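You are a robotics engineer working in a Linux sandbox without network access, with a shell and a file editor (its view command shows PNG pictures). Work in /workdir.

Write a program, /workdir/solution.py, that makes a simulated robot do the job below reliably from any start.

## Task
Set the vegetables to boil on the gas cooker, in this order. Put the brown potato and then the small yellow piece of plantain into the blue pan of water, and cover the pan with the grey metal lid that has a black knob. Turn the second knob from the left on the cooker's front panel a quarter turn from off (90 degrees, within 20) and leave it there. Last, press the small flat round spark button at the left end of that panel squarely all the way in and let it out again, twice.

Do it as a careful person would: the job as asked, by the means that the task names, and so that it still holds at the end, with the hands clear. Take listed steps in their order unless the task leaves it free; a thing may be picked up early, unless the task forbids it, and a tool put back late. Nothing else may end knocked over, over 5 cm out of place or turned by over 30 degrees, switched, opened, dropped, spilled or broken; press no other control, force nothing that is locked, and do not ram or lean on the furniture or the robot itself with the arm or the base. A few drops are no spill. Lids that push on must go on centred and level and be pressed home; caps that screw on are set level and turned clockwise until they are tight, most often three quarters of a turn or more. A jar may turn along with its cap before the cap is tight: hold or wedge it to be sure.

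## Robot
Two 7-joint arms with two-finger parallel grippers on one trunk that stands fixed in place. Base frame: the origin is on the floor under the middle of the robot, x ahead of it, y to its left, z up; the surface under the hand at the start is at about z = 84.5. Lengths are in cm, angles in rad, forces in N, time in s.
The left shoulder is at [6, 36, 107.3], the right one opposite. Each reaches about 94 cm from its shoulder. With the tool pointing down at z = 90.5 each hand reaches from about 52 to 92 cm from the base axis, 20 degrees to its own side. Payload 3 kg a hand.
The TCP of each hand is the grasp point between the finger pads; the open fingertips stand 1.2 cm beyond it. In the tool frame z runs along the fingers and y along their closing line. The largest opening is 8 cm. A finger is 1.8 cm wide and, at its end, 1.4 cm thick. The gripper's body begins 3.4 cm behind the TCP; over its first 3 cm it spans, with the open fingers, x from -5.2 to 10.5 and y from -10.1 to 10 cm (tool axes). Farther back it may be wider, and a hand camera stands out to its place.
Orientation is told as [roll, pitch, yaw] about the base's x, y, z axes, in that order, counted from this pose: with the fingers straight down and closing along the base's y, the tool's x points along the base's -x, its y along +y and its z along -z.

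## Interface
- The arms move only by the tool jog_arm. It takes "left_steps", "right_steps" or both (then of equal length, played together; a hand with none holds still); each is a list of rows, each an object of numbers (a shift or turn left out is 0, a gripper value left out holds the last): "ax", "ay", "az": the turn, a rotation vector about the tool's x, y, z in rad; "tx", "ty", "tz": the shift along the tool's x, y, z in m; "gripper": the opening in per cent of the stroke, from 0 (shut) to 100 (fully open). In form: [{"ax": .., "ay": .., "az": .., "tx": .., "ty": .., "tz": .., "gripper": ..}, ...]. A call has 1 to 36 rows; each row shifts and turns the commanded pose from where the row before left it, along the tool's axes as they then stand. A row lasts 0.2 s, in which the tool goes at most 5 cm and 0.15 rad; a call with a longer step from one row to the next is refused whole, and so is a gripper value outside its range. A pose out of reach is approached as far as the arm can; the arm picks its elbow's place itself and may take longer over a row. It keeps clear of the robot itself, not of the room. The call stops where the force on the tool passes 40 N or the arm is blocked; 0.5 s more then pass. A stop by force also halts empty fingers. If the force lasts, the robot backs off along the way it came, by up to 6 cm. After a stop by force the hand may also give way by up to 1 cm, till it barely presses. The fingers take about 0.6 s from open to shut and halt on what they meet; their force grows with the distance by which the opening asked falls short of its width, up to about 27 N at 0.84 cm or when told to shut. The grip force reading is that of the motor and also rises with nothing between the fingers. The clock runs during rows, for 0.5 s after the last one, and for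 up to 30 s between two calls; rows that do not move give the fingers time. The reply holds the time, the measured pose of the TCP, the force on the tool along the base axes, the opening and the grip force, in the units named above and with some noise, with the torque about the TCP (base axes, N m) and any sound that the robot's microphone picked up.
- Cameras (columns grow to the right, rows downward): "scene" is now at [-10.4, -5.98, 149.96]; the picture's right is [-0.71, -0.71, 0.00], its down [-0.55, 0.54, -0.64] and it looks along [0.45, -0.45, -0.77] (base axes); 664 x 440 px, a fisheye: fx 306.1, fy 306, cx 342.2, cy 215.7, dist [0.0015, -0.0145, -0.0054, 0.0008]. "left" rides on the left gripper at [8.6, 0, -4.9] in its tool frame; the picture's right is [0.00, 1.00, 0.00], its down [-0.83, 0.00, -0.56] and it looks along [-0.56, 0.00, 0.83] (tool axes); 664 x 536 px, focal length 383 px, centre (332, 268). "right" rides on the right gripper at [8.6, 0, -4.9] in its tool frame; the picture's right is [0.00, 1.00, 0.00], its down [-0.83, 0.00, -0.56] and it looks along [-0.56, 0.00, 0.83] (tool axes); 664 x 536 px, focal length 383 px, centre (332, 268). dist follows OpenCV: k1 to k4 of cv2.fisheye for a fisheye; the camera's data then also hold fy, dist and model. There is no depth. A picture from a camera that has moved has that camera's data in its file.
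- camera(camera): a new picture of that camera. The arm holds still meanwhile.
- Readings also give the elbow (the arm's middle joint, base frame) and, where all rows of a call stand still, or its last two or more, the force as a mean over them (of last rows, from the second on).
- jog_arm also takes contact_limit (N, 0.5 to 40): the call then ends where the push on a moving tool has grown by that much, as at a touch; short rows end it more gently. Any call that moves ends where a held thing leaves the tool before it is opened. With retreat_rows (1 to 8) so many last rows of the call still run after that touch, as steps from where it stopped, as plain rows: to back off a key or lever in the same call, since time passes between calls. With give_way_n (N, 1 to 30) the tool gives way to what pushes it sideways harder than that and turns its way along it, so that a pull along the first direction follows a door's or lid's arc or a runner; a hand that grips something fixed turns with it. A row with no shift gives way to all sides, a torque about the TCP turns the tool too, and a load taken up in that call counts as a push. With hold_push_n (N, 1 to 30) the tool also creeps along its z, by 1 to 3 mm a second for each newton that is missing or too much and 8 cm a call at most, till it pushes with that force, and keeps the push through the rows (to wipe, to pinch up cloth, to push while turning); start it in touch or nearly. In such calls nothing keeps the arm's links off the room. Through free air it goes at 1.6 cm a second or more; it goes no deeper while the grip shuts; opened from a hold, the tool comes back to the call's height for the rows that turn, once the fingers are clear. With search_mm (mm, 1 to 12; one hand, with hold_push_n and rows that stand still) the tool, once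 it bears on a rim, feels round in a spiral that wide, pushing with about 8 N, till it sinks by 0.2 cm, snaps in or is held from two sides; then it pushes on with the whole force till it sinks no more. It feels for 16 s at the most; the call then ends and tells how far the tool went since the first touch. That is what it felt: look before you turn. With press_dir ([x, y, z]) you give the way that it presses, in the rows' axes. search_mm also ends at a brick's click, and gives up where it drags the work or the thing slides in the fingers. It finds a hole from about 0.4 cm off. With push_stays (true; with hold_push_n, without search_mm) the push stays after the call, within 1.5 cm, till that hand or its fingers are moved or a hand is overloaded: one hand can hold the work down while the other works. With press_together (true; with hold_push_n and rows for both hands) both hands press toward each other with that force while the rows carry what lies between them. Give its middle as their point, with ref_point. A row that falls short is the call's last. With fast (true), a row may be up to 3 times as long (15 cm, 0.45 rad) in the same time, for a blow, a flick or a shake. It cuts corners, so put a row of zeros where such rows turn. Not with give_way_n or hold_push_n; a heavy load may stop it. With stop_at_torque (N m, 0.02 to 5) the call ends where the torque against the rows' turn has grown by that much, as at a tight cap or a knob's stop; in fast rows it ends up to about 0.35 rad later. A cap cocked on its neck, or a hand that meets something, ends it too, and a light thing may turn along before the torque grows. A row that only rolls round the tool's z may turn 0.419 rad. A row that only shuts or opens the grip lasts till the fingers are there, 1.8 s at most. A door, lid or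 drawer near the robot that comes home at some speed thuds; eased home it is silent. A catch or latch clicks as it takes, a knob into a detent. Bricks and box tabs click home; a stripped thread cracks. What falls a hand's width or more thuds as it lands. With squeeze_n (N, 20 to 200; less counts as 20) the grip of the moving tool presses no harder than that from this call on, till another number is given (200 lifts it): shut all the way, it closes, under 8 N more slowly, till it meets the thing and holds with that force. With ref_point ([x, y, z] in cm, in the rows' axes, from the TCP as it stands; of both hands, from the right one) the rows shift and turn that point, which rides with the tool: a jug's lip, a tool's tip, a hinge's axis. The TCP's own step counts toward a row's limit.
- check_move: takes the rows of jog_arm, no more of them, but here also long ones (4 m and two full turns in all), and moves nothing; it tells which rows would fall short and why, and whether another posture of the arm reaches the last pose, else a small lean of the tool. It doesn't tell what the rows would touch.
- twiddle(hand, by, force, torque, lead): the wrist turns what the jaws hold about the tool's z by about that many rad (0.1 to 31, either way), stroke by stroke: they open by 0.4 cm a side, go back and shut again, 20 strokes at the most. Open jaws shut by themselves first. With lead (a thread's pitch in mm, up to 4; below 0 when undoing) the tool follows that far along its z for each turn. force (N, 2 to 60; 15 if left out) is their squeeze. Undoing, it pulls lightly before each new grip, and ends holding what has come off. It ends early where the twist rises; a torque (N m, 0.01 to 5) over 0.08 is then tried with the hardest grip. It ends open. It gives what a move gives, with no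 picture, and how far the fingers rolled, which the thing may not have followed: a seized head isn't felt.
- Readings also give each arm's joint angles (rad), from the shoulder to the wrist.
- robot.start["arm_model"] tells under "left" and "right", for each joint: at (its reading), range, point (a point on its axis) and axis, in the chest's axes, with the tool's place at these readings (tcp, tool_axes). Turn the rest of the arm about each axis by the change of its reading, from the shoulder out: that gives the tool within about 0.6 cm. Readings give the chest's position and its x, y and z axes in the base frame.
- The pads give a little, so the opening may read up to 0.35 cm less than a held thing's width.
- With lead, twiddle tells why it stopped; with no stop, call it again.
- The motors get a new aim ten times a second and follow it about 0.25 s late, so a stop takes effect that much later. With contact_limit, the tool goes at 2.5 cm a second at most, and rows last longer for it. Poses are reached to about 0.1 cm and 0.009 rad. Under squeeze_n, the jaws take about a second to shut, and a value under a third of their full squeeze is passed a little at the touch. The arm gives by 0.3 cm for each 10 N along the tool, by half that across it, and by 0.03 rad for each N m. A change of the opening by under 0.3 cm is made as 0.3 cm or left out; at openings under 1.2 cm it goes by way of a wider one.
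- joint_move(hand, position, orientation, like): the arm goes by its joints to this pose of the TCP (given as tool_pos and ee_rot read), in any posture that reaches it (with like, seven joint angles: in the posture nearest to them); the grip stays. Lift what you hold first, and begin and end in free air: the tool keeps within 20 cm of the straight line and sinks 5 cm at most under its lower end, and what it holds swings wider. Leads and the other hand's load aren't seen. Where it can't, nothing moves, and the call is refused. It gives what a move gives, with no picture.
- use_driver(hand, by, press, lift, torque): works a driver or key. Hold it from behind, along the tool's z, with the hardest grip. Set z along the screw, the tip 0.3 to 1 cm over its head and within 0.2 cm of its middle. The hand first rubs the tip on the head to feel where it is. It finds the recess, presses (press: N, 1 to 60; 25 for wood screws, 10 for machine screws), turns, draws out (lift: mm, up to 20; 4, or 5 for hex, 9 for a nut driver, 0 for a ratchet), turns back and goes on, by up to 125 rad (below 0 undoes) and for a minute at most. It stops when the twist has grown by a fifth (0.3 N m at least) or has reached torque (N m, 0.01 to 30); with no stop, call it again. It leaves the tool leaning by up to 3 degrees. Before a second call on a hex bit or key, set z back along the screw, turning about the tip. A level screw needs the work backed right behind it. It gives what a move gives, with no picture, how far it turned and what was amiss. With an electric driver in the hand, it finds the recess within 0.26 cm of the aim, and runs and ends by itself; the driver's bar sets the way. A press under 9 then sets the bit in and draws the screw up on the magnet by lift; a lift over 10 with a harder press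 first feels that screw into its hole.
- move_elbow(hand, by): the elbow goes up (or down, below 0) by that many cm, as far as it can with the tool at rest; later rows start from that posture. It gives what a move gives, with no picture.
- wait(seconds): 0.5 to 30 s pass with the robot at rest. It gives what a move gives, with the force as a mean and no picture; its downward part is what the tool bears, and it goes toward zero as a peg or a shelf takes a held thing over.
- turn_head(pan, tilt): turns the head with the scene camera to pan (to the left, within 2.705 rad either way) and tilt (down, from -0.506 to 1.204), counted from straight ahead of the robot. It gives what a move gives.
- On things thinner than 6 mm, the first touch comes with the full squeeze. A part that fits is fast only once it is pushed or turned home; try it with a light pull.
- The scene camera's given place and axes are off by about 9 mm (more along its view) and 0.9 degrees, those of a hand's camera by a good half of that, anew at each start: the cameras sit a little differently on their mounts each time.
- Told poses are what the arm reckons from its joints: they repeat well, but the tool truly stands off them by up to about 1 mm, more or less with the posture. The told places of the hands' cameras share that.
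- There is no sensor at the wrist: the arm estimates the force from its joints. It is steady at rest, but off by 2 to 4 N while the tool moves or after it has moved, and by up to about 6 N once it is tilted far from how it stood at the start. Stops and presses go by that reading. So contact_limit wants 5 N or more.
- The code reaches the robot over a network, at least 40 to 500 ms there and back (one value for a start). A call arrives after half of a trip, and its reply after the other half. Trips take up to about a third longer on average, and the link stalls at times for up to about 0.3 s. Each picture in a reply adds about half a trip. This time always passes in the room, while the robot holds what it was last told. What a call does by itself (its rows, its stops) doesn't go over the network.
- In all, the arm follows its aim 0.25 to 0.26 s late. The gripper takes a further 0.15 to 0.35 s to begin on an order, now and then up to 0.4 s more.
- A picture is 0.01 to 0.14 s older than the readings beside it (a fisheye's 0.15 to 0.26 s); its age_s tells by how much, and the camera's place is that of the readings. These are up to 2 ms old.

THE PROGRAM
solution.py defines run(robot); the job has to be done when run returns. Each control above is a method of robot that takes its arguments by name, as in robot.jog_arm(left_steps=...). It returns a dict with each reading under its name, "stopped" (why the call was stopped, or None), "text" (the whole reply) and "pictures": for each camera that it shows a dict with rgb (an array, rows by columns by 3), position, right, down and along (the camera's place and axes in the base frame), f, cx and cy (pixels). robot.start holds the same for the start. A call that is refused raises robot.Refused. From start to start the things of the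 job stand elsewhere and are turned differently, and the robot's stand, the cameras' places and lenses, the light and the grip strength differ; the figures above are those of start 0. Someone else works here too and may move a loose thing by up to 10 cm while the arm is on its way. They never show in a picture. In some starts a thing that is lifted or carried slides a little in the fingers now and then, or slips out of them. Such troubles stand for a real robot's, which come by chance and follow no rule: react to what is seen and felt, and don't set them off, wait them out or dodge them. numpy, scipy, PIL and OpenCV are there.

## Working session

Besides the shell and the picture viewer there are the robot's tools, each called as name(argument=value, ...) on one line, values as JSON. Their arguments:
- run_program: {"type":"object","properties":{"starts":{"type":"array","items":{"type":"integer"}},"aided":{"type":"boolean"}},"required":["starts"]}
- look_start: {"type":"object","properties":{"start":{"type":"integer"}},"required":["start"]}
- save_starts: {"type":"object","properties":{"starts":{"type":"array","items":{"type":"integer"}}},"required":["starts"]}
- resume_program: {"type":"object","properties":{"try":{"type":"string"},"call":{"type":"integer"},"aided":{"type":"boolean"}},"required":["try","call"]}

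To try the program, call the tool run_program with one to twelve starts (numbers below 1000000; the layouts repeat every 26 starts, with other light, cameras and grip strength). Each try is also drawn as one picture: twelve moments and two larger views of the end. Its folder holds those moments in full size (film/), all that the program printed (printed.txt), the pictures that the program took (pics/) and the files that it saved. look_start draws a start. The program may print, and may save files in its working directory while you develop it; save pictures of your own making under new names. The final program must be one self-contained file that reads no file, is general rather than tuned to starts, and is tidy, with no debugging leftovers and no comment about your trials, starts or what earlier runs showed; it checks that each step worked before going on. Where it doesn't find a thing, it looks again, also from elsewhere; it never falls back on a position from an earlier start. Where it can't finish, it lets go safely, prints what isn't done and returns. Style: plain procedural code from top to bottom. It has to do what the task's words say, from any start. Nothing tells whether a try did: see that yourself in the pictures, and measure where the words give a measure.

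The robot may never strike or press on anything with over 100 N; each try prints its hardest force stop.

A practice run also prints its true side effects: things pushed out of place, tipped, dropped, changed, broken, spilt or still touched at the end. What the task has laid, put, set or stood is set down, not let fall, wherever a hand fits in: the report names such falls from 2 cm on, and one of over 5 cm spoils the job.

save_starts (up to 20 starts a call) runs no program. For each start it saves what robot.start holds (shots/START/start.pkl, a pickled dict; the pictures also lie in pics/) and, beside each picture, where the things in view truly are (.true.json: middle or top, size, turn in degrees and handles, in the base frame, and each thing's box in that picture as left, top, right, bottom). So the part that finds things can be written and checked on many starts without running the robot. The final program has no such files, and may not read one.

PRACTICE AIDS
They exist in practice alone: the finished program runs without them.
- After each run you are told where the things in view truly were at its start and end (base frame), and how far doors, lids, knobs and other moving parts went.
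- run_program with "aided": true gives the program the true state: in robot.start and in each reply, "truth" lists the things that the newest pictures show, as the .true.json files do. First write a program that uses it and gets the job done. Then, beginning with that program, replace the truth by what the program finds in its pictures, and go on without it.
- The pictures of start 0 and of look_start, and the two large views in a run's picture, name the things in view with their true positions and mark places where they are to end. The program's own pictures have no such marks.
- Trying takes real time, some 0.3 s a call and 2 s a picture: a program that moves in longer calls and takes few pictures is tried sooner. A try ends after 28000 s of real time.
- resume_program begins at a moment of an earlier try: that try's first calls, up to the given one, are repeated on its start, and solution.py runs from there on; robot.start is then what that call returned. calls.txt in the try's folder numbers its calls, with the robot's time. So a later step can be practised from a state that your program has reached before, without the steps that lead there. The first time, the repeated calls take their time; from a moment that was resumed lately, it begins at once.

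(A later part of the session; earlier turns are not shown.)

```bash
cd /workdir/dev; cat all.sh; wc -l src/*.py; cat src/d1_cam.py
```

```text
#!/bin/bash
cd /workdir/dev; ./mk.sh a_kin.py b_plan.py c_move.py d1_cam.py d2_hob.py d3_things.py e_ways.py g_job.py "$@"
  181 src/a_kin.py
  196 src/b_plan.py
  111 src/c_move.py
   89 src/d1_cam.py
   78 src/d2_hob.py
  149 src/d3_things.py
  172 src/e_ways.py
   45 src/f_truth.py
  408 src/g_job.py
   19 src/x_exp10.py
   82 src/x_exp3.py
   12 src/x_exp4.py
   28 src/x_exp5.py
   13 src/x_exp6.py
   20 src/x_exp7.py
   23 src/x_exp8.py
  105 src/x_exp9.py
   53 src/z_debug.py
 1784 total
# ---------------------------------------------------------------- the hands' cameras

CAMERA_PLACE = np.array([8.6, 0.0, -4.9])     # in the tool's frame, as are its right, down and along
CAMERA_AXES = np.array([(0.0, 1.0, 0.0), (-0.8269, 0.0, -0.5623), (-0.5623, 0.0, 0.8269)]).T
MOUNT_PLAY = np.array([0.3, 0.3, 0.6, 0.006, 0.006, 0.006])

# Two outer edges of an open finger's black tip, from end to end in the tool's frame.
FINGER_EDGES = np.array([((0.88, 4.98, 0.65), (0.88, 4.98, -0.65)), ((0.65, 4.78, -0.62), (-0.55, 4.78, -0.62))])


def remounted(picture, position, axes, mount):
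    """The picture as taken from a camera pose that is shifted and turned a little in its own axes."""
    return dict(picture, position=position + axes @ mount[:3], axes=axes @ turn(mount[3:]))


def project(picture, points):
    """The columns and rows at which points show; far outside the picture for points behind the camera."""
    local = (points - picture["position"]) @ picture["axes"]
    slopes = np.where(local[..., 2:] > 1, local[..., :2] / np.maximum(local[..., 2:], 1), 50)
    return picture["f"] * slopes + [picture["cx"] - 0.5, picture["cy"] - 0.5]


def sight_lines(picture, pixels):
    slopes = (pixels - np.array([picture["cx"] - 0.5, picture["cy"] - 0.5])) / picture["f"]
    return np.concatenate([slopes, np.ones_like(slopes[..., :1])], -1) @ picture["axes"].T


def on_level(picture, lines, z):
    """Where lines of sight meet a height; very far off for those that don't go down."""
    return picture["position"] + lines * (z - picture["position"][2]) / np.minimum(lines[..., 2:], -1e-3)


def level_grid(middle, half, step):
    """A square table of points round a middle, with x along its rows and y along its columns."""
    offsets = np.arange(-half, half + step / 2, step)
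    return middle + np.stack([*np.meshgrid(offsets, offsets), np.zeros((len(offsets),) * 2)], -1)


def values_at(image, pixels):
    """An image's values at a table of columns and rows, with NaN outside it."""
    return cv2.remap(image, pixels.astype(np.float32), None, cv2.INTER_LINEAR, borderValue=(np.nan,) * 4)


def steepest_rise(profiles, offsets):
    """For each row of values: the offset at which it rises most steeply, and that slope."""
    slopes = gaussian_filter1d(np.nan_to_num(np.gradient(profiles, offsets, axis=1)), 2, axis=1)
    return offsets[slopes.argmax(1)], slopes.max(1)


def camera_mount(picture):
    """How a hand's camera is shifted and turned on its mount, from the open fingers in its picture."""
    grey = gaussian_filter(picture["rgb"].mean(2, dtype=np.float32), 0.7)
    edges = np.array([np.linspace(*edge * [1, side, 1], 40)[::side] for side in (-1, 1) for edge in FINGER_EDGES])
    points, ahead = edges.reshape(-1, 3), np.gradient(edges, axis=1).reshape(-1, 3)

    def outline(mount, shifts=0.0):
        view = remounted(picture, CAMERA_PLACE, CAMERA_AXES, mount)
        pixels = project(view, points - shifts)
        return pixels, unit(project(view, points - shifts + ahead) - pixels)[..., ::-1] * [1, -1]

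    shifts = np.array(list(itertools.product(*[np.arange(-1.2, 1.21, 0.1)] * 2, np.arange(-2.4, 2.41, 0.2))))
    pixels, normals = outline(np.zeros(6), (shifts @ CAMERA_AXES.T)[:, None])
    contrast = values_at(grey, pixels + 4 * normals) - values_at(grey, pixels - 4 * normals)
    mount = np.r_[shifts[np.nan_to_num(np.clip(contrast, -50, 80), nan=30).mean(1).argmax()], 0, 0, 0]
    for span in (8, 3):
        pixels, normals = outline(mount)
        offsets = np.arange(-span, span + 0.1, 0.2)
        found, slope = steepest_rise(values_at(grey, pixels[:, None] + offsets[:, None] * normals[:, None]), offsets)
        seen = pixels + found[:, None] * normals
        mount = least_squares(lambda x: np.r_[dot(seen - outline(x)[0], normals)[slope > 10] / 0.4, x / MOUNT_PLAY],
                              mount, loss="soft_l1", x_scale=MOUNT_PLAY).x
    return mount


def develop(picture, mount, opening=OPEN):
    """Adds the camera's true pose to a picture, and its red, green and blue on a scale of ratios of light."""
    smooth = cv2.GaussianBlur(picture["rgb"].astype(np.float32), (0, 0), 0.8)
    tones = np.log((smooth + 6) / (280 - smooth))
    fingers = round(170 + 21 * (OPEN - opening))
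    tones[385:, :fingers] = tones[385:, -fingers:] = np.nan
    axes = np.stack([picture["right"], picture["down"], picture["along"]], 1)
    return remounted(dict(picture, tones=tones), np.array(picture["position"]), axes, mount)


def snap(world, hand):
    picture, mounts = world["robot"].camera(camera=hand)["pictures"][hand], world["mounts"][hand]
    if finger_gap(world, hand) > OPEN - 0.05 and len(mounts) < 7:
        mounts.append(camera_mount(picture))
    return develop(picture, np.median(mounts, axis=0), finger_gap(world, hand))
```

```bash
cd /workdir/dev; cat src/d3_things.py
```

```text
# ---------------------------------------------------------------- seeing the loose things

PAN_RADIUS, PAN_RIM, LID_KNOB_RISE = 6.9, 96.1, 4.1
WIDTH = {"potato": 5.6, "plantain": 3.7, "lid": 3.2}       # the lid is known by its knob

# The height of a thing's middle on a worktop, a radius within it, one beyond it and its least contrast in tint.
LOOKS = {"potato": (91.2, 1.6, 5.4, 0.3), "plantain": (89.9, 0.9, 3.1, 0.6), "lid": (91.7, 0.9, 2.5, 1.2)}
RISE = {"potato": 0.7, "plantain": -0.2, "lid": 0.1}        # of a thing's middle over that of its outlines
AROUND = heading(np.linspace(0, 2 * np.pi, 72, endpoint=False))


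def tint(world, picture, name):
    """An image that is high where a picture has the colour of a thing; the orange floor is blanked."""
    red, green, blue = np.moveaxis(picture["tones"], -1, 0)
    if name == "lid":
        return -(red + green + blue) / 3
    lines = sight_lines(picture, np.moveaxis(np.indices(red.shape)[::-1], 0, -1))
    counter, hob = (to_cooker(world, on_level(picture, lines, z)) for z in (COUNTER_TOP, 84))
    worktop = (counter[..., 0] > -1) & (counter[..., 1] > 27) | (hob[..., 0] > 3) & (np.abs(hob[..., 1] + 5) < 24)
    if name == "plantain":
        return np.minimum(green - blue, 0.75 * (red - blue)) * worktop
    return (red - blue) * (worktop & (green - (red + blue) / 2 < 0.25))


def view_grid(picture, z, step):
    """The points of a level table that show in a picture, with their columns and rows."""
    aim = on_level(picture, picture["axes"][:, 2], z)
    grid = level_grid(aim, min(1.1 * np.linalg.norm(aim - picture["position"]), 50), step)
    return grid, project(picture, grid)


def glimpse(world, picture, name, near=None):
    """The place over a worktop where a patch of a thing's colour and size stands out most, or None.

    If a place is given, patches count the more the nearer they are to it.
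    """
    height, inner, outer, least = LOOKS[name]
    grid, pixels = view_grid(picture, height if near is None else near[2], 0.25)
    scale = picture["f"] / np.linalg.norm(grid - picture["position"], axis=-1, keepdims=True)
    image = cv2.GaussianBlur(tint(world, picture, name), (0, 0), 1.5)
    inside, outside = (np.array([values_at(image, pixels + radius * scale * way[:2]) for way in AROUND[::4]])
                       for radius in (inner, outer))
    contrasts = np.sort(np.minimum(inside - outside, 1.8), axis=0)
    scores = np.nan_to_num(contrasts[1:5].mean(0) - 0.1 * np.ptp(inside, axis=0)) * np.isfinite(contrasts[10])
    local = to_cooker(world, grid)
    scores *= (scores > least) & (box_distance(local * [1, 1, 0.5], WORKTOPS) < 0) & (box_distance(local, FURNITURE) > 0)
    if near is not None:
        scores /= 10 + np.linalg.norm(grid - near, axis=-1)
    return grid.reshape(-1, 3)[scores.argmax()] if scores.any() else None


def sight(world, picture, name, near):
    """Where a thing's middle shows at the height of a place, with its outline if all of it shows; or None."""
    place = glimpse(world, picture, name, near)
    if place is None:
        return None
    image, (_, inner, outer, _) = tint(world, picture, name), LOOKS[name]
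    radii = np.arange(inner, outer, 0.03)
    for _ in range(2):
        line = unit(place - picture["position"])
        across = unit(np.cross(picture["axes"][:, 1], line))
        ways = AROUND[:, :2] @ np.array([across, np.cross(line, across)])
        profiles = values_at(image, project(picture, place + radii[:, None] * ways[:, None]))
        if np.isnan(profiles[:, len(radii) // 2]).any():
            return dict(place=place, outline=None, eye=picture["position"])
        low, high = np.nanpercentile(profiles[:, -8:], 70), np.percentile(profiles[:, :4], 15)
        within = np.clip((profiles - low) / (high - low), 0.3, 0.7)
        extent = median_filter(steepest_rise(-within, radii)[0], 5, mode="wrap")
        middle = 2 / 3 * extent ** 3 @ ways / (extent ** 2).sum()
        place = on_level(picture, place + middle - picture["position"], near[2])
    return dict(place=place, outline=extent[:, None] * ways - middle, eye=picture["position"])


def widths_and_slants(place, sightings):
    """A thing's width along each level heading, and how far from opposite the fingers would touch it there."""
    rises, spans = [], []
    for seen in sightings:
        line = seen["place"] - seen["eye"]
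        rises.append(-AROUND @ line / line[2])
        outline = seen["outline"] * (place[2] - seen["eye"][2]) / line[2]
        spans.append(np.ptp(outline @ unit(AROUND + rises[-1][:, None] * UP).T, axis=0))
    spans, rise = gaussian_filter1d(spans, 2, mode="wrap"), np.mean(rises, axis=0)
    upward = ((rises - rise) * spans).sum(0) / ((rises - rise) ** 2).sum(0)
    widths = spans.mean(0) - upward * rise
    sideways = (np.roll(widths, 1) - np.roll(widths, -1)) * len(AROUND) / (4 * np.pi)
    return widths, np.hypot(upward, sideways) / widths


def measure(name, sightings):
    """A thing's place, and the heading to close along if that matters, from three sightings that agree; or None."""
    eyes = np.array([seen["eye"] for seen in sightings])
    lines = unit(np.array([seen["place"] for seen in sightings]) - eyes)
    across = np.eye(3) - lines[:, :, None] * lines[:, None]
    place = np.linalg.solve(across.sum(0), np.einsum("nij,nj->i", across, eyes))
    misfit = np.linalg.norm(np.cross(lines, place - eyes), axis=1).max()
    widths, slants = widths_and_slants(place, sightings)
    if misfit > 0.7 or not 85 < place[2] < 103 or not 0.65 < widths.min() / WIDTH[name] < 1.3:
        return None
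    closing = None
    if name == "potato":
        closing = 2 * np.pi * (slants + 0.15 * widths).argmin() / len(AROUND)
    elif name == "plantain" and widths.min() < WIDTH[name] - 0.35:
        closing = 2 * np.pi * widths.argmin() / len(AROUND) + np.pi / 2
    return dict(place=place + RISE[name] * UP, closing=closing)


def pan_rim(picture):
    """The middle of the pan's blue rim, or None where it doesn't show."""
    grid, pixels = view_grid(picture, PAN_RIM, 0.15)
    blue = picture["tones"][..., 2] - picture["tones"][..., 0]
    level = np.nan_to_num(np.clip(values_at(blue, pixels), 0, 0.6))
    rings = (cv2.dilate(level, np.ones((3, 3))), PAN_RADIUS + 0.1), (-level, PAN_RADIUS - 0.7)
    scores = sum(np.roll(image, -np.round(radius / 0.15 * way[1::-1]).astype(int), (0, 1))
                 for way in AROUND[::2] for image, radius in rings)
    place = grid.reshape(-1, 3)[scores.argmax()]
    radii = PAN_RADIUS + np.arange(-0.9, 0.7, 0.02)
    extent, slope = steepest_rise(values_at(blue, project(picture, place + radii[:, None] * AROUND[:, None])), radii)
    edge = (place + extent[:, None] * AROUND)[:, :2]
    fit = least_squares(lambda x: np.where(slope > 0.8, np.linalg.norm(edge - x, axis=1) - PAN_RADIUS, 1), place[:2],
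                        loss="cauchy", f_scale=0.1)
    return at_height(fit.x, PAN_RIM) if (np.abs(fit.fun) < 0.2).sum() > 26 else None


def pan_handle(pictures, rim):
    """The heading of the pan's handle: a bright stem and then a black bar."""
    ways = heading(np.radians(np.arange(0, 360, 2.0)))[:, None]
    spine, scores = rim - 0.8 * UP + np.arange(8.5, 20, 0.5)[:, None] * ways, 0
    for picture in pictures:
        light = np.array([values_at(picture["tones"].mean(2), project(picture, spine + side * np.cross(UP, ways)))
                          for side in (-1.6, -0.7, 0, 0.7, 1.6)])
        contrasts = np.minimum(light[0], light[4]) - light[1:4].mean(0)
        contrasts[:, :4] = light[1:4, :, :2].max((0, 2))[:, None] - light[1:4, :, 4:8].mean(0) - 0.5
        scores += np.nan_to_num(np.clip(contrasts, -0.6, 1.0)).sum(1)
    return ways[gaussian_filter1d(scores, 1, mode="wrap").argmax(), 0]


def knob_from_aside(picture, place):
    """Whether a picture from low down is black at a place, as the lid's knob is, and bright where the lid would be."""
    knob, lid = (values_at(picture["tones"].mean(2), project(picture, place + radius * AROUND[None] - drop * UP))
                 for radius, drop in ((1.0, 0.0), (4.5, 2.2)))
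    return unit(picture["position"] - place)[2] < 0.68 and np.nanpercentile(lid, 40) - np.percentile(knob, 75) > 0.8


def plantain_in_hand(world, hand):
    position, axes = tool_pose(world, hand)
    picture = snap(world, hand)
    pixels = project(picture, position + level_grid(0, 0.7, 0.1) @ picture["axes"].T + 0.8 * axes[:, 2])
    red, green, blue = np.median(values_at(picture["tones"], pixels), axis=(0, 1))
    return green - blue > 0.8 and green - (red + blue) / 2 > 0.1
```

```bash
cd /workdir/dev; cat src/g_job.py
```

```text
# ---------------------------------------------------------------- finding things

# Places in the cooker's frame from over which the hands see the counter and then the hob.
SEARCH_POINTS = [(12, 36, 97), (32, 37, 97), (8, 54, 97), (38, 6, 97), (38, -16, 97), (16, -16, 97), (18, 2, 97)]


def first_pictures(world):
    """Yields the hands' pictures of the start, then others with each hand swung outward."""
    for hand in HANDS:
        picture = world["robot"].start["pictures"][hand]
        world["mounts"][hand].append(camera_mount(picture))
        yield develop(picture, world["mounts"][hand][0])
    for hand in HANDS[::-1]:
        position, axes = tool_pose(world, hand)
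        for angle in (0.6, 1.2):
            jog(world, hand, [(position, turn(-MIRROR[hand][1] * angle * UP) @ axes)])
            yield snap(world, hand)


def notice(world, picture, names):
    """Notes the places of those of some things that a picture shows where they weren't known to be."""
    for name in names:
        place = pan_rim(picture) if name == "pan" else glimpse(world, picture, name)
        if place is not None and (name not in world["things"] or apart(place, world["things"][name]["place"]) > 1.5):
            world["things"][name] = dict(place=place)


def search(world, name):
    """Yields where a thing is supposed to be; while it isn't there, looks over the worktops for it."""
    for point in [None] + 2 * SEARCH_POINTS[::1 if name in ("potato", "plantain") else -1]:
        way = point and reach(world, top_views(to_base(world, point), HANDS, spread=0))
        if way:
            notice(world, snap(world, way["hand"]), missing(world))
        if name in world["things"]:
            yield world["things"][name]["place"]
            del world["things"][name]
    raise RuntimeError(f"the {name} was not found")


def survey(world):
    """Finds the cooker, and roughly where the loose things are."""
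    pictures, hobs = [], []
    for picture in first_pictures(world):
        pictures.append(picture)
        hobs.append(find_hob(picture))
        score, world["origin"], world["axes"] = max(hobs, key=lambda hob: hob[0])
        if score > 0.19 and len(pictures) > 1:
            break
    if score < 0.11:
        del world["origin"]
        raise RuntimeError("the cooker was not found")
    for picture in pictures[::-1]:
        notice(world, picture, missing(world))
    for name in missing(world):
        next(search(world, name))


def reach_view(world, views, hands):
    """Brings one of some hands, or else any hand, to one of the views that a function gives for them."""
    return reach(world, views(hands)) or reach(world, views(HANDS))


def look_round(world, place, hands):
    """Yields pictures of a place from three sides above it."""
    way = reach_view(world, lambda choice: top_views(place, choice), hands)
    for pose in way["poses"] if way else ():
        jog(world, way["hand"], [pose], step=4.0)
        yield snap(world, way["hand"])


def inspect(world, name, place, hands):
    """Measures a thing that should be near a place, noting its neighbours; gives None if it isn't there."""
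    for _ in range(4):
        sightings = []
        for picture in look_round(world, place, hands):
            notice(world, picture, {"pan", "potato", "plantain"} - {name, *world["in pan"]})
            sightings.append(sight(world, picture, name, place))
            if not sightings[-1] or apart(sightings[-1]["place"], place) > 3.5:
                break
        sightings = [seen for seen in sightings if seen]
        whole = [seen for seen in sightings if seen["outline"] is not None]
        thing = measure(name, whole) if len(whole) == 3 else None
        if thing or not sightings:
            return thing
        place = world["things"][name]["place"] = sightings[-1]["place"]
    return None


def locate(world, name, ways):
    """Finds and measures a thing, with the hand that is best placed for the given ways to take it."""
    for place in search(world, name):
        ranked = ranked_ways(world, ways(world, name), opening=APPROACH_GAP[name], ignore=(name, "other arm"))
        thing = inspect(world, name, place, [ranked[0]["hand"]] if ranked else HANDS)
        if thing:
            world["things"][name] = thing
            return


def view_pan(world):
    """Measures the pan from above, and notes which vegetables lie in it."""
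    for place in search(world, "pan"):
        for _ in range(2):
            pictures = list(look_round(world, place, HANDS))
            rims = [rim for rim in map(pan_rim, pictures) if rim is not None]
            if not rims:
                break
            aimed, place = place, np.mean(rims, axis=0)
            if len(rims) > 1 and apart(aimed, place) < 3.0:
                world["things"]["pan"] = dict(place=place, handle=pan_handle(pictures, place))
                for name, picture in itertools.product(("potato", "plantain"), pictures):
                    seen = glimpse(world, picture, name)
                    if seen is not None and over_pan(world, seen):
                        world["in pan"][name] = seen
                return


def over_pan(world, place):
    return apart(place, world["things"]["pan"]["place"]) < PAN_RADIUS


def still_there(world, hand, name):
    """Whether a look from the hand shows the thing where it was measured."""
    place, picture = world["things"][name]["place"], snap(world, hand)
    if name == "lid" and knob_from_aside(picture, place):
        return True
    seen = sight(world, picture, name, place)
    if seen and np.linalg.norm(np.cross(unit(seen["place"] - seen["eye"]), place - seen["eye"])) > 0.25 * WIDTH[name]:
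        world["things"][name] = dict(place=seen["place"])
        return False
    return bool(seen)


# ---------------------------------------------------------------- taking and letting go

def holds(world):
    """Whether the thing that was taken is still between the fingers."""
    hand, name = world["held"]["hand"], world["held"]["name"]
    if name == "plantain":
        return plantain_in_hand(world, hand)
    return finger_gap(world, hand) > 0.6 * WIDTH[name]


def close_gently(world, hand):
    """Closes slowly on the soft plantain to a little under its width, or else its height, which holds it lightly."""
    for size in (WIDTH["plantain"], 2 * (LOOKS["plantain"][0] - COUNTER_TOP)):
        set_fingers(world, hand, size - 0.55, gently=True)
        if note(world, world["robot"].wait(seconds=1.2))[hand + "_grip_force"] > 2.0:
            return


def take(world, name, ways):
    """Grips a measured thing in the best of some ways; gives that way, or None with the hand clear again."""
    way = reach(world, ways, opening=APPROACH_GAP[name], ignore=(name,))
    if not way or not still_there(world, way["hand"], name):
        return None
    hand, (above, grip) = way["hand"], way["poses"][:2]
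    world["held"] = dict(hand=hand, name=name, above=above, grip=grip, place=world["things"][name]["place"])
    set_fingers(world, hand, APPROACH_GAP[name])
    if (not jog(world, hand, [backed(grip, 5)]) and still_there(world, hand, name)
            and not jog(world, hand, [grip], step=0.4, contact_limit=7)):
        if name == "plantain":
            close_gently(world, hand)
        else:
            set_fingers(world, hand, 0)
        if not jog(world, hand, [shifted(grip, 0.8 * UP)], step=0.4) and holds(world):
            del world["things"][name]
            return way
    release(world, above, world["things"][name]["place"])
    return None


def release(world, clear, place):
    """Opens the fingers and takes them to a clear pose, noting the place where the thing should be now."""
    hand, name = world["held"]["hand"], world["held"]["name"]
    world["held"] = None
    world["things"][name] = dict(place=place)
    set_fingers(world, hand, max(finger_gap(world, hand), WIDTH[name]) + 1.0)
    jog(world, hand, [clear], step=2.0)
    set_fingers(world, hand, OPEN)


def carry(world, poses, step=1.5, **options):
    """Takes the held thing through poses; tells whether it is still held. If not, the hand is made free."""
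    hand = world["held"]["hand"]
    if poses:
        jog(world, hand, poses, step=step, **options)
    if holds(world):
        return True
    position, axes = tool_pose(world, hand)
    release(world, (at_height(position, max(position[2], PAN_RIM + 3)), axes),
            at_height(position, world["held"]["place"][2]))
    return False


def load_fit(world):
    """How a hand with its load is to be fitted into the room."""
    hand, name = world["held"]["hand"], world["held"]["name"]
    return dict(opening=finger_gap(world, hand), load=min(WIDTH[name] / 2, 2.2))


def put_back(world):
    """Sets the held thing down where it was taken."""
    held = world["held"]
    reach(world, [dict(hand=held["hand"], poses=[shifted(held["grip"], 4 * UP), held["grip"]], cost=0)], **load_fit(world))
    if carry(world, [held["grip"]], step=0.4, contact_limit=7):
        release(world, held["above"], held["place"])


# ---------------------------------------------------------------- the vegetables

def vegetable_ways(world, name):
    """Grips of a vegetable, each with the added cost of reaching into the pan with that hand."""
    ways = []
    for hand in HANDS:
        drops = ranked_ways(world, pan_drops(world, name, [hand]), opening=WIDTH[name], ignore=("pan", name, "other arm"))
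        if drops:
            ways += [dict(way, cost=way["cost"] + drops[0]["cost"]) for way in vegetable_grips(world, name, [hand])]
    return ways


def draw_nearer(world):
    """Sets a poorly gripped thing down again where it is easier to reach; tells whether there is such a spot."""
    held = world["held"]
    for shift, _ in sorted(nearer_spots(world, held["hand"], held["place"]), key=lambda spot: spot[1]):
        over, down, clear = (shifted(pose, shift) for pose in (tool_pose(world, held["hand"]), held["grip"], held["above"]))
        if np.isfinite(can_jog(world, held["hand"], [over, down, clear], opening=OPEN)):
            if carry(world, [over], step=0.8) and carry(world, [down], step=0.3, contact_limit=7):
                release(world, clear, held["place"] + shift)
            return True
    return False


def lower_into_pan(world):
    """Carries the held vegetable into the pan and lets it go there, or else puts it back."""
    hand, name, pan = world["held"]["hand"], world["held"]["name"], world["things"]["pan"]
    for _ in range(3):
        way = reach(world, pan_drops(world, name, [hand]), ignore=("pan",),
                    opening=finger_gap(world, hand), load=SHAPES[name][0][0])
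        if not carry(world, []):
            return
        rim = pan_rim(snap(world, hand)) if way else None
        if rim is None:
            break
        if apart(rim, pan["place"]) > 1.3:
            pan["place"] = rim
            continue
        over, low = way["poses"]
        jog(world, hand, [(at_height(low[0], PAN_RIM + 3.5), low[1])], step=1.5)
        jog(world, hand, [low], step=0.4, contact_limit=7)
        if tool_pose(world, hand)[0][2] < PAN_RIM - 1.0:
            release(world, over, at_height(low[0], LOOKS[name][0]))
            return
        jog(world, hand, [over])
    put_back(world)
    del pan["handle"]


def put_in_pan(world, name):
    nearer = 0
    for _ in range(10):
        if "handle" not in world["things"]["pan"] or over_pan(world, world["things"][name]["place"]):
            view_pan(world)
        if name not in world["in pan"]:
            locate(world, name, vegetable_ways)
            if over_pan(world, world["things"][name]["place"]):
                world["in pan"][name] = world["things"][name]["place"]
        if name in world["in pan"]:
            del world["things"][name]
            return
        way = "handle" in world["things"]["pan"] and take(world, name, vegetable_ways(world, name))
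        if way and not way["firm"] and nearer < 2 and draw_nearer(world):
            nearer += 1
        elif way and carry(world, way["poses"][2:]):
            lower_into_pan(world)
    raise RuntimeError(f"the {name} could not be put into the pan")


# ---------------------------------------------------------------- the lid

def move_lid(world):
    """Takes the measured lid by its knob and sets it on the pan, or back if it doesn't come to rest there."""
    way = take(world, "lid", lid_ways(world, "lid"))
    if not way:
        del world["things"]["pan"]["handle"]
        return
    above, grip, raised, free, high, over, low, clear = way["poses"]
    if not (carry(world, [raised, free, high, over]) and carry(world, [low], step=0.2, contact_limit=6)):
        return
    if tool_pose(world, way["hand"])[0][2] > low[0][2] + 0.25:
        release(world, clear, world["things"]["pan"]["place"] + LID_KNOB_RISE * UP)
    elif carry(world, [over, high, free, raised]) and carry(world, [grip], step=0.2, contact_limit=6):
        release(world, above, world["held"]["place"])
        view_pan(world)


def cover_pan(world):
    for _ in range(7):
        locate(world, "lid", lid_ways)
        if "handle" not in world["things"]["pan"]:
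            view_pan(world)
        knob, rim = world["things"]["lid"]["place"], world["things"]["pan"]["place"]
        if apart(knob, rim) < 0.8 and abs(knob[2] - PAN_RIM - LID_KNOB_RISE) < 1.0:
            return
        move_lid(world)
    raise RuntimeError("the lid could not be set on the pan")


# ---------------------------------------------------------------- the panel

def view_panel(world, hands):
    """Measures the panel from close by and gives the second knob's angle, clockwise from off."""
    for v in (6, 3, 9, 0):
        way = reach_view(world, lambda choice: panel_views(world, to_base(world, KNOB + [0, v, 0]), choice), hands)
        angle = read_panel(world, snap(world, way["hand"])) if way else None
        if angle is not None:
            return angle
    raise RuntimeError("the cooker's knobs were not found")


def turn_knob(world):
    ranked = ranked_ways(world, knob_ways(world, 0.0, np.pi / 2), opening=None, ignore=("other arm",))
    hands = [ranked[0]["hand"]] if ranked else HANDS
    for _ in range(5):
        angle = view_panel(world, hands)
        if abs(angle - np.pi / 2) < np.radians(9):
            return
        way = reach(world, knob_ways(world, angle, np.pi / 2 - angle), opening=None)
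        if not way:
            continue
        hand, (before, grip, half, turned, after) = way["hand"], way["poses"]
        set_fingers(world, hand, 2.6)
        if jog(world, hand, [grip], step=0.3, contact_limit=9) or set_fingers(world, hand, 0, gently=True) < 0.5:
            after = before
        elif jog(world, hand, [half, turned], step_turn=0.1, stop_at_torque=1.5):
            after = backed(tool_pose(world, hand), 2.4)
        set_fingers(world, hand, 2.6)
        jog(world, hand, [after], step=1.0)
        set_fingers(world, hand, OPEN)
    raise RuntimeError("the knob could not be set to a quarter turn")


def press_once(world, hand, near):
    """Pushes the button in small steps till it clicks, then on to its stop, and lets it out.

    Tells whether it clicked.
    """
    inward, robot = world["axes"] @ PANEL_IN, world["robot"]
    jog(world, hand, [near], step=1.0)
    step = dict(zip(("tx", "ty", "tz"), (0.0018 * inward @ near[1]).tolist()))
    idle = np.array(world["readings"][hand + "_contact_force"])
    clicked = False
    for _ in range(12):
        reply = note(world, robot.jog_arm(**{hand + "_steps": [step, {}]}))
        clicked = "heard: click" in reply["text"]
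        if clicked or reply["stopped"] or (idle - reply[hand + "_contact_force"]) @ inward > 22:
            break
    if clicked:
        note(world, robot.jog_arm(**{hand + "_steps": [step] * 3 + [{}] * 2}))
    jog(world, hand, [shifted(near, -1.0 * inward)], step=1.0)
    return clicked


def press_button(world):
    presses = 0
    for _ in range(4):
        way = reach(world, button_ways(world), opening=None)
        if way:
            hand, (before, near, _) = way["hand"], way["poses"]
            set_fingers(world, hand, 0)
            while presses < 2 and press_once(world, hand, near):
                presses += 1
            jog(world, hand, [before])
            set_fingers(world, hand, OPEN)
            if presses == 2:
                return
        view_panel(world, HANDS)
    raise RuntimeError(f"the button clicked {presses} times out of two")


# ---------------------------------------------------------------- the job

def let_go(world):
    """Sets down what is still held and takes the hands out of the way."""
    if world["held"]:
        put_back(world)
    for hand in HANDS:
        park(world, hand, joints(world, OTHER[hand]))


def run(robot):
    world = {"robot": robot, "readings": robot.start, "random": np.random.default_rng(0),
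             "mounts": {hand: [] for hand in HANDS}, "things": {}, "in pan": {}, "parked": set(), "held": None}
    steps = [("finding the things", survey, ()),
             ("potato into the pan", put_in_pan, ("potato",)),
             ("plantain into the pan", put_in_pan, ("plantain",)),
             ("lid on the pan", cover_pan, ()),
             ("knob a quarter turn", turn_knob, ()),
             ("spark button twice", press_button, ())]
    for index, (_, step, arguments) in enumerate(steps):
        try:
            step(world, *arguments)
        except (RuntimeError, robot.Refused) as problem:
            print(f"Stopped: {problem}. Not done: {', '.join(title for title, _, _ in steps[index:])}.")
            break
    else:
        print("All steps are done.")
    if "origin" in world:
        let_go(world)
```

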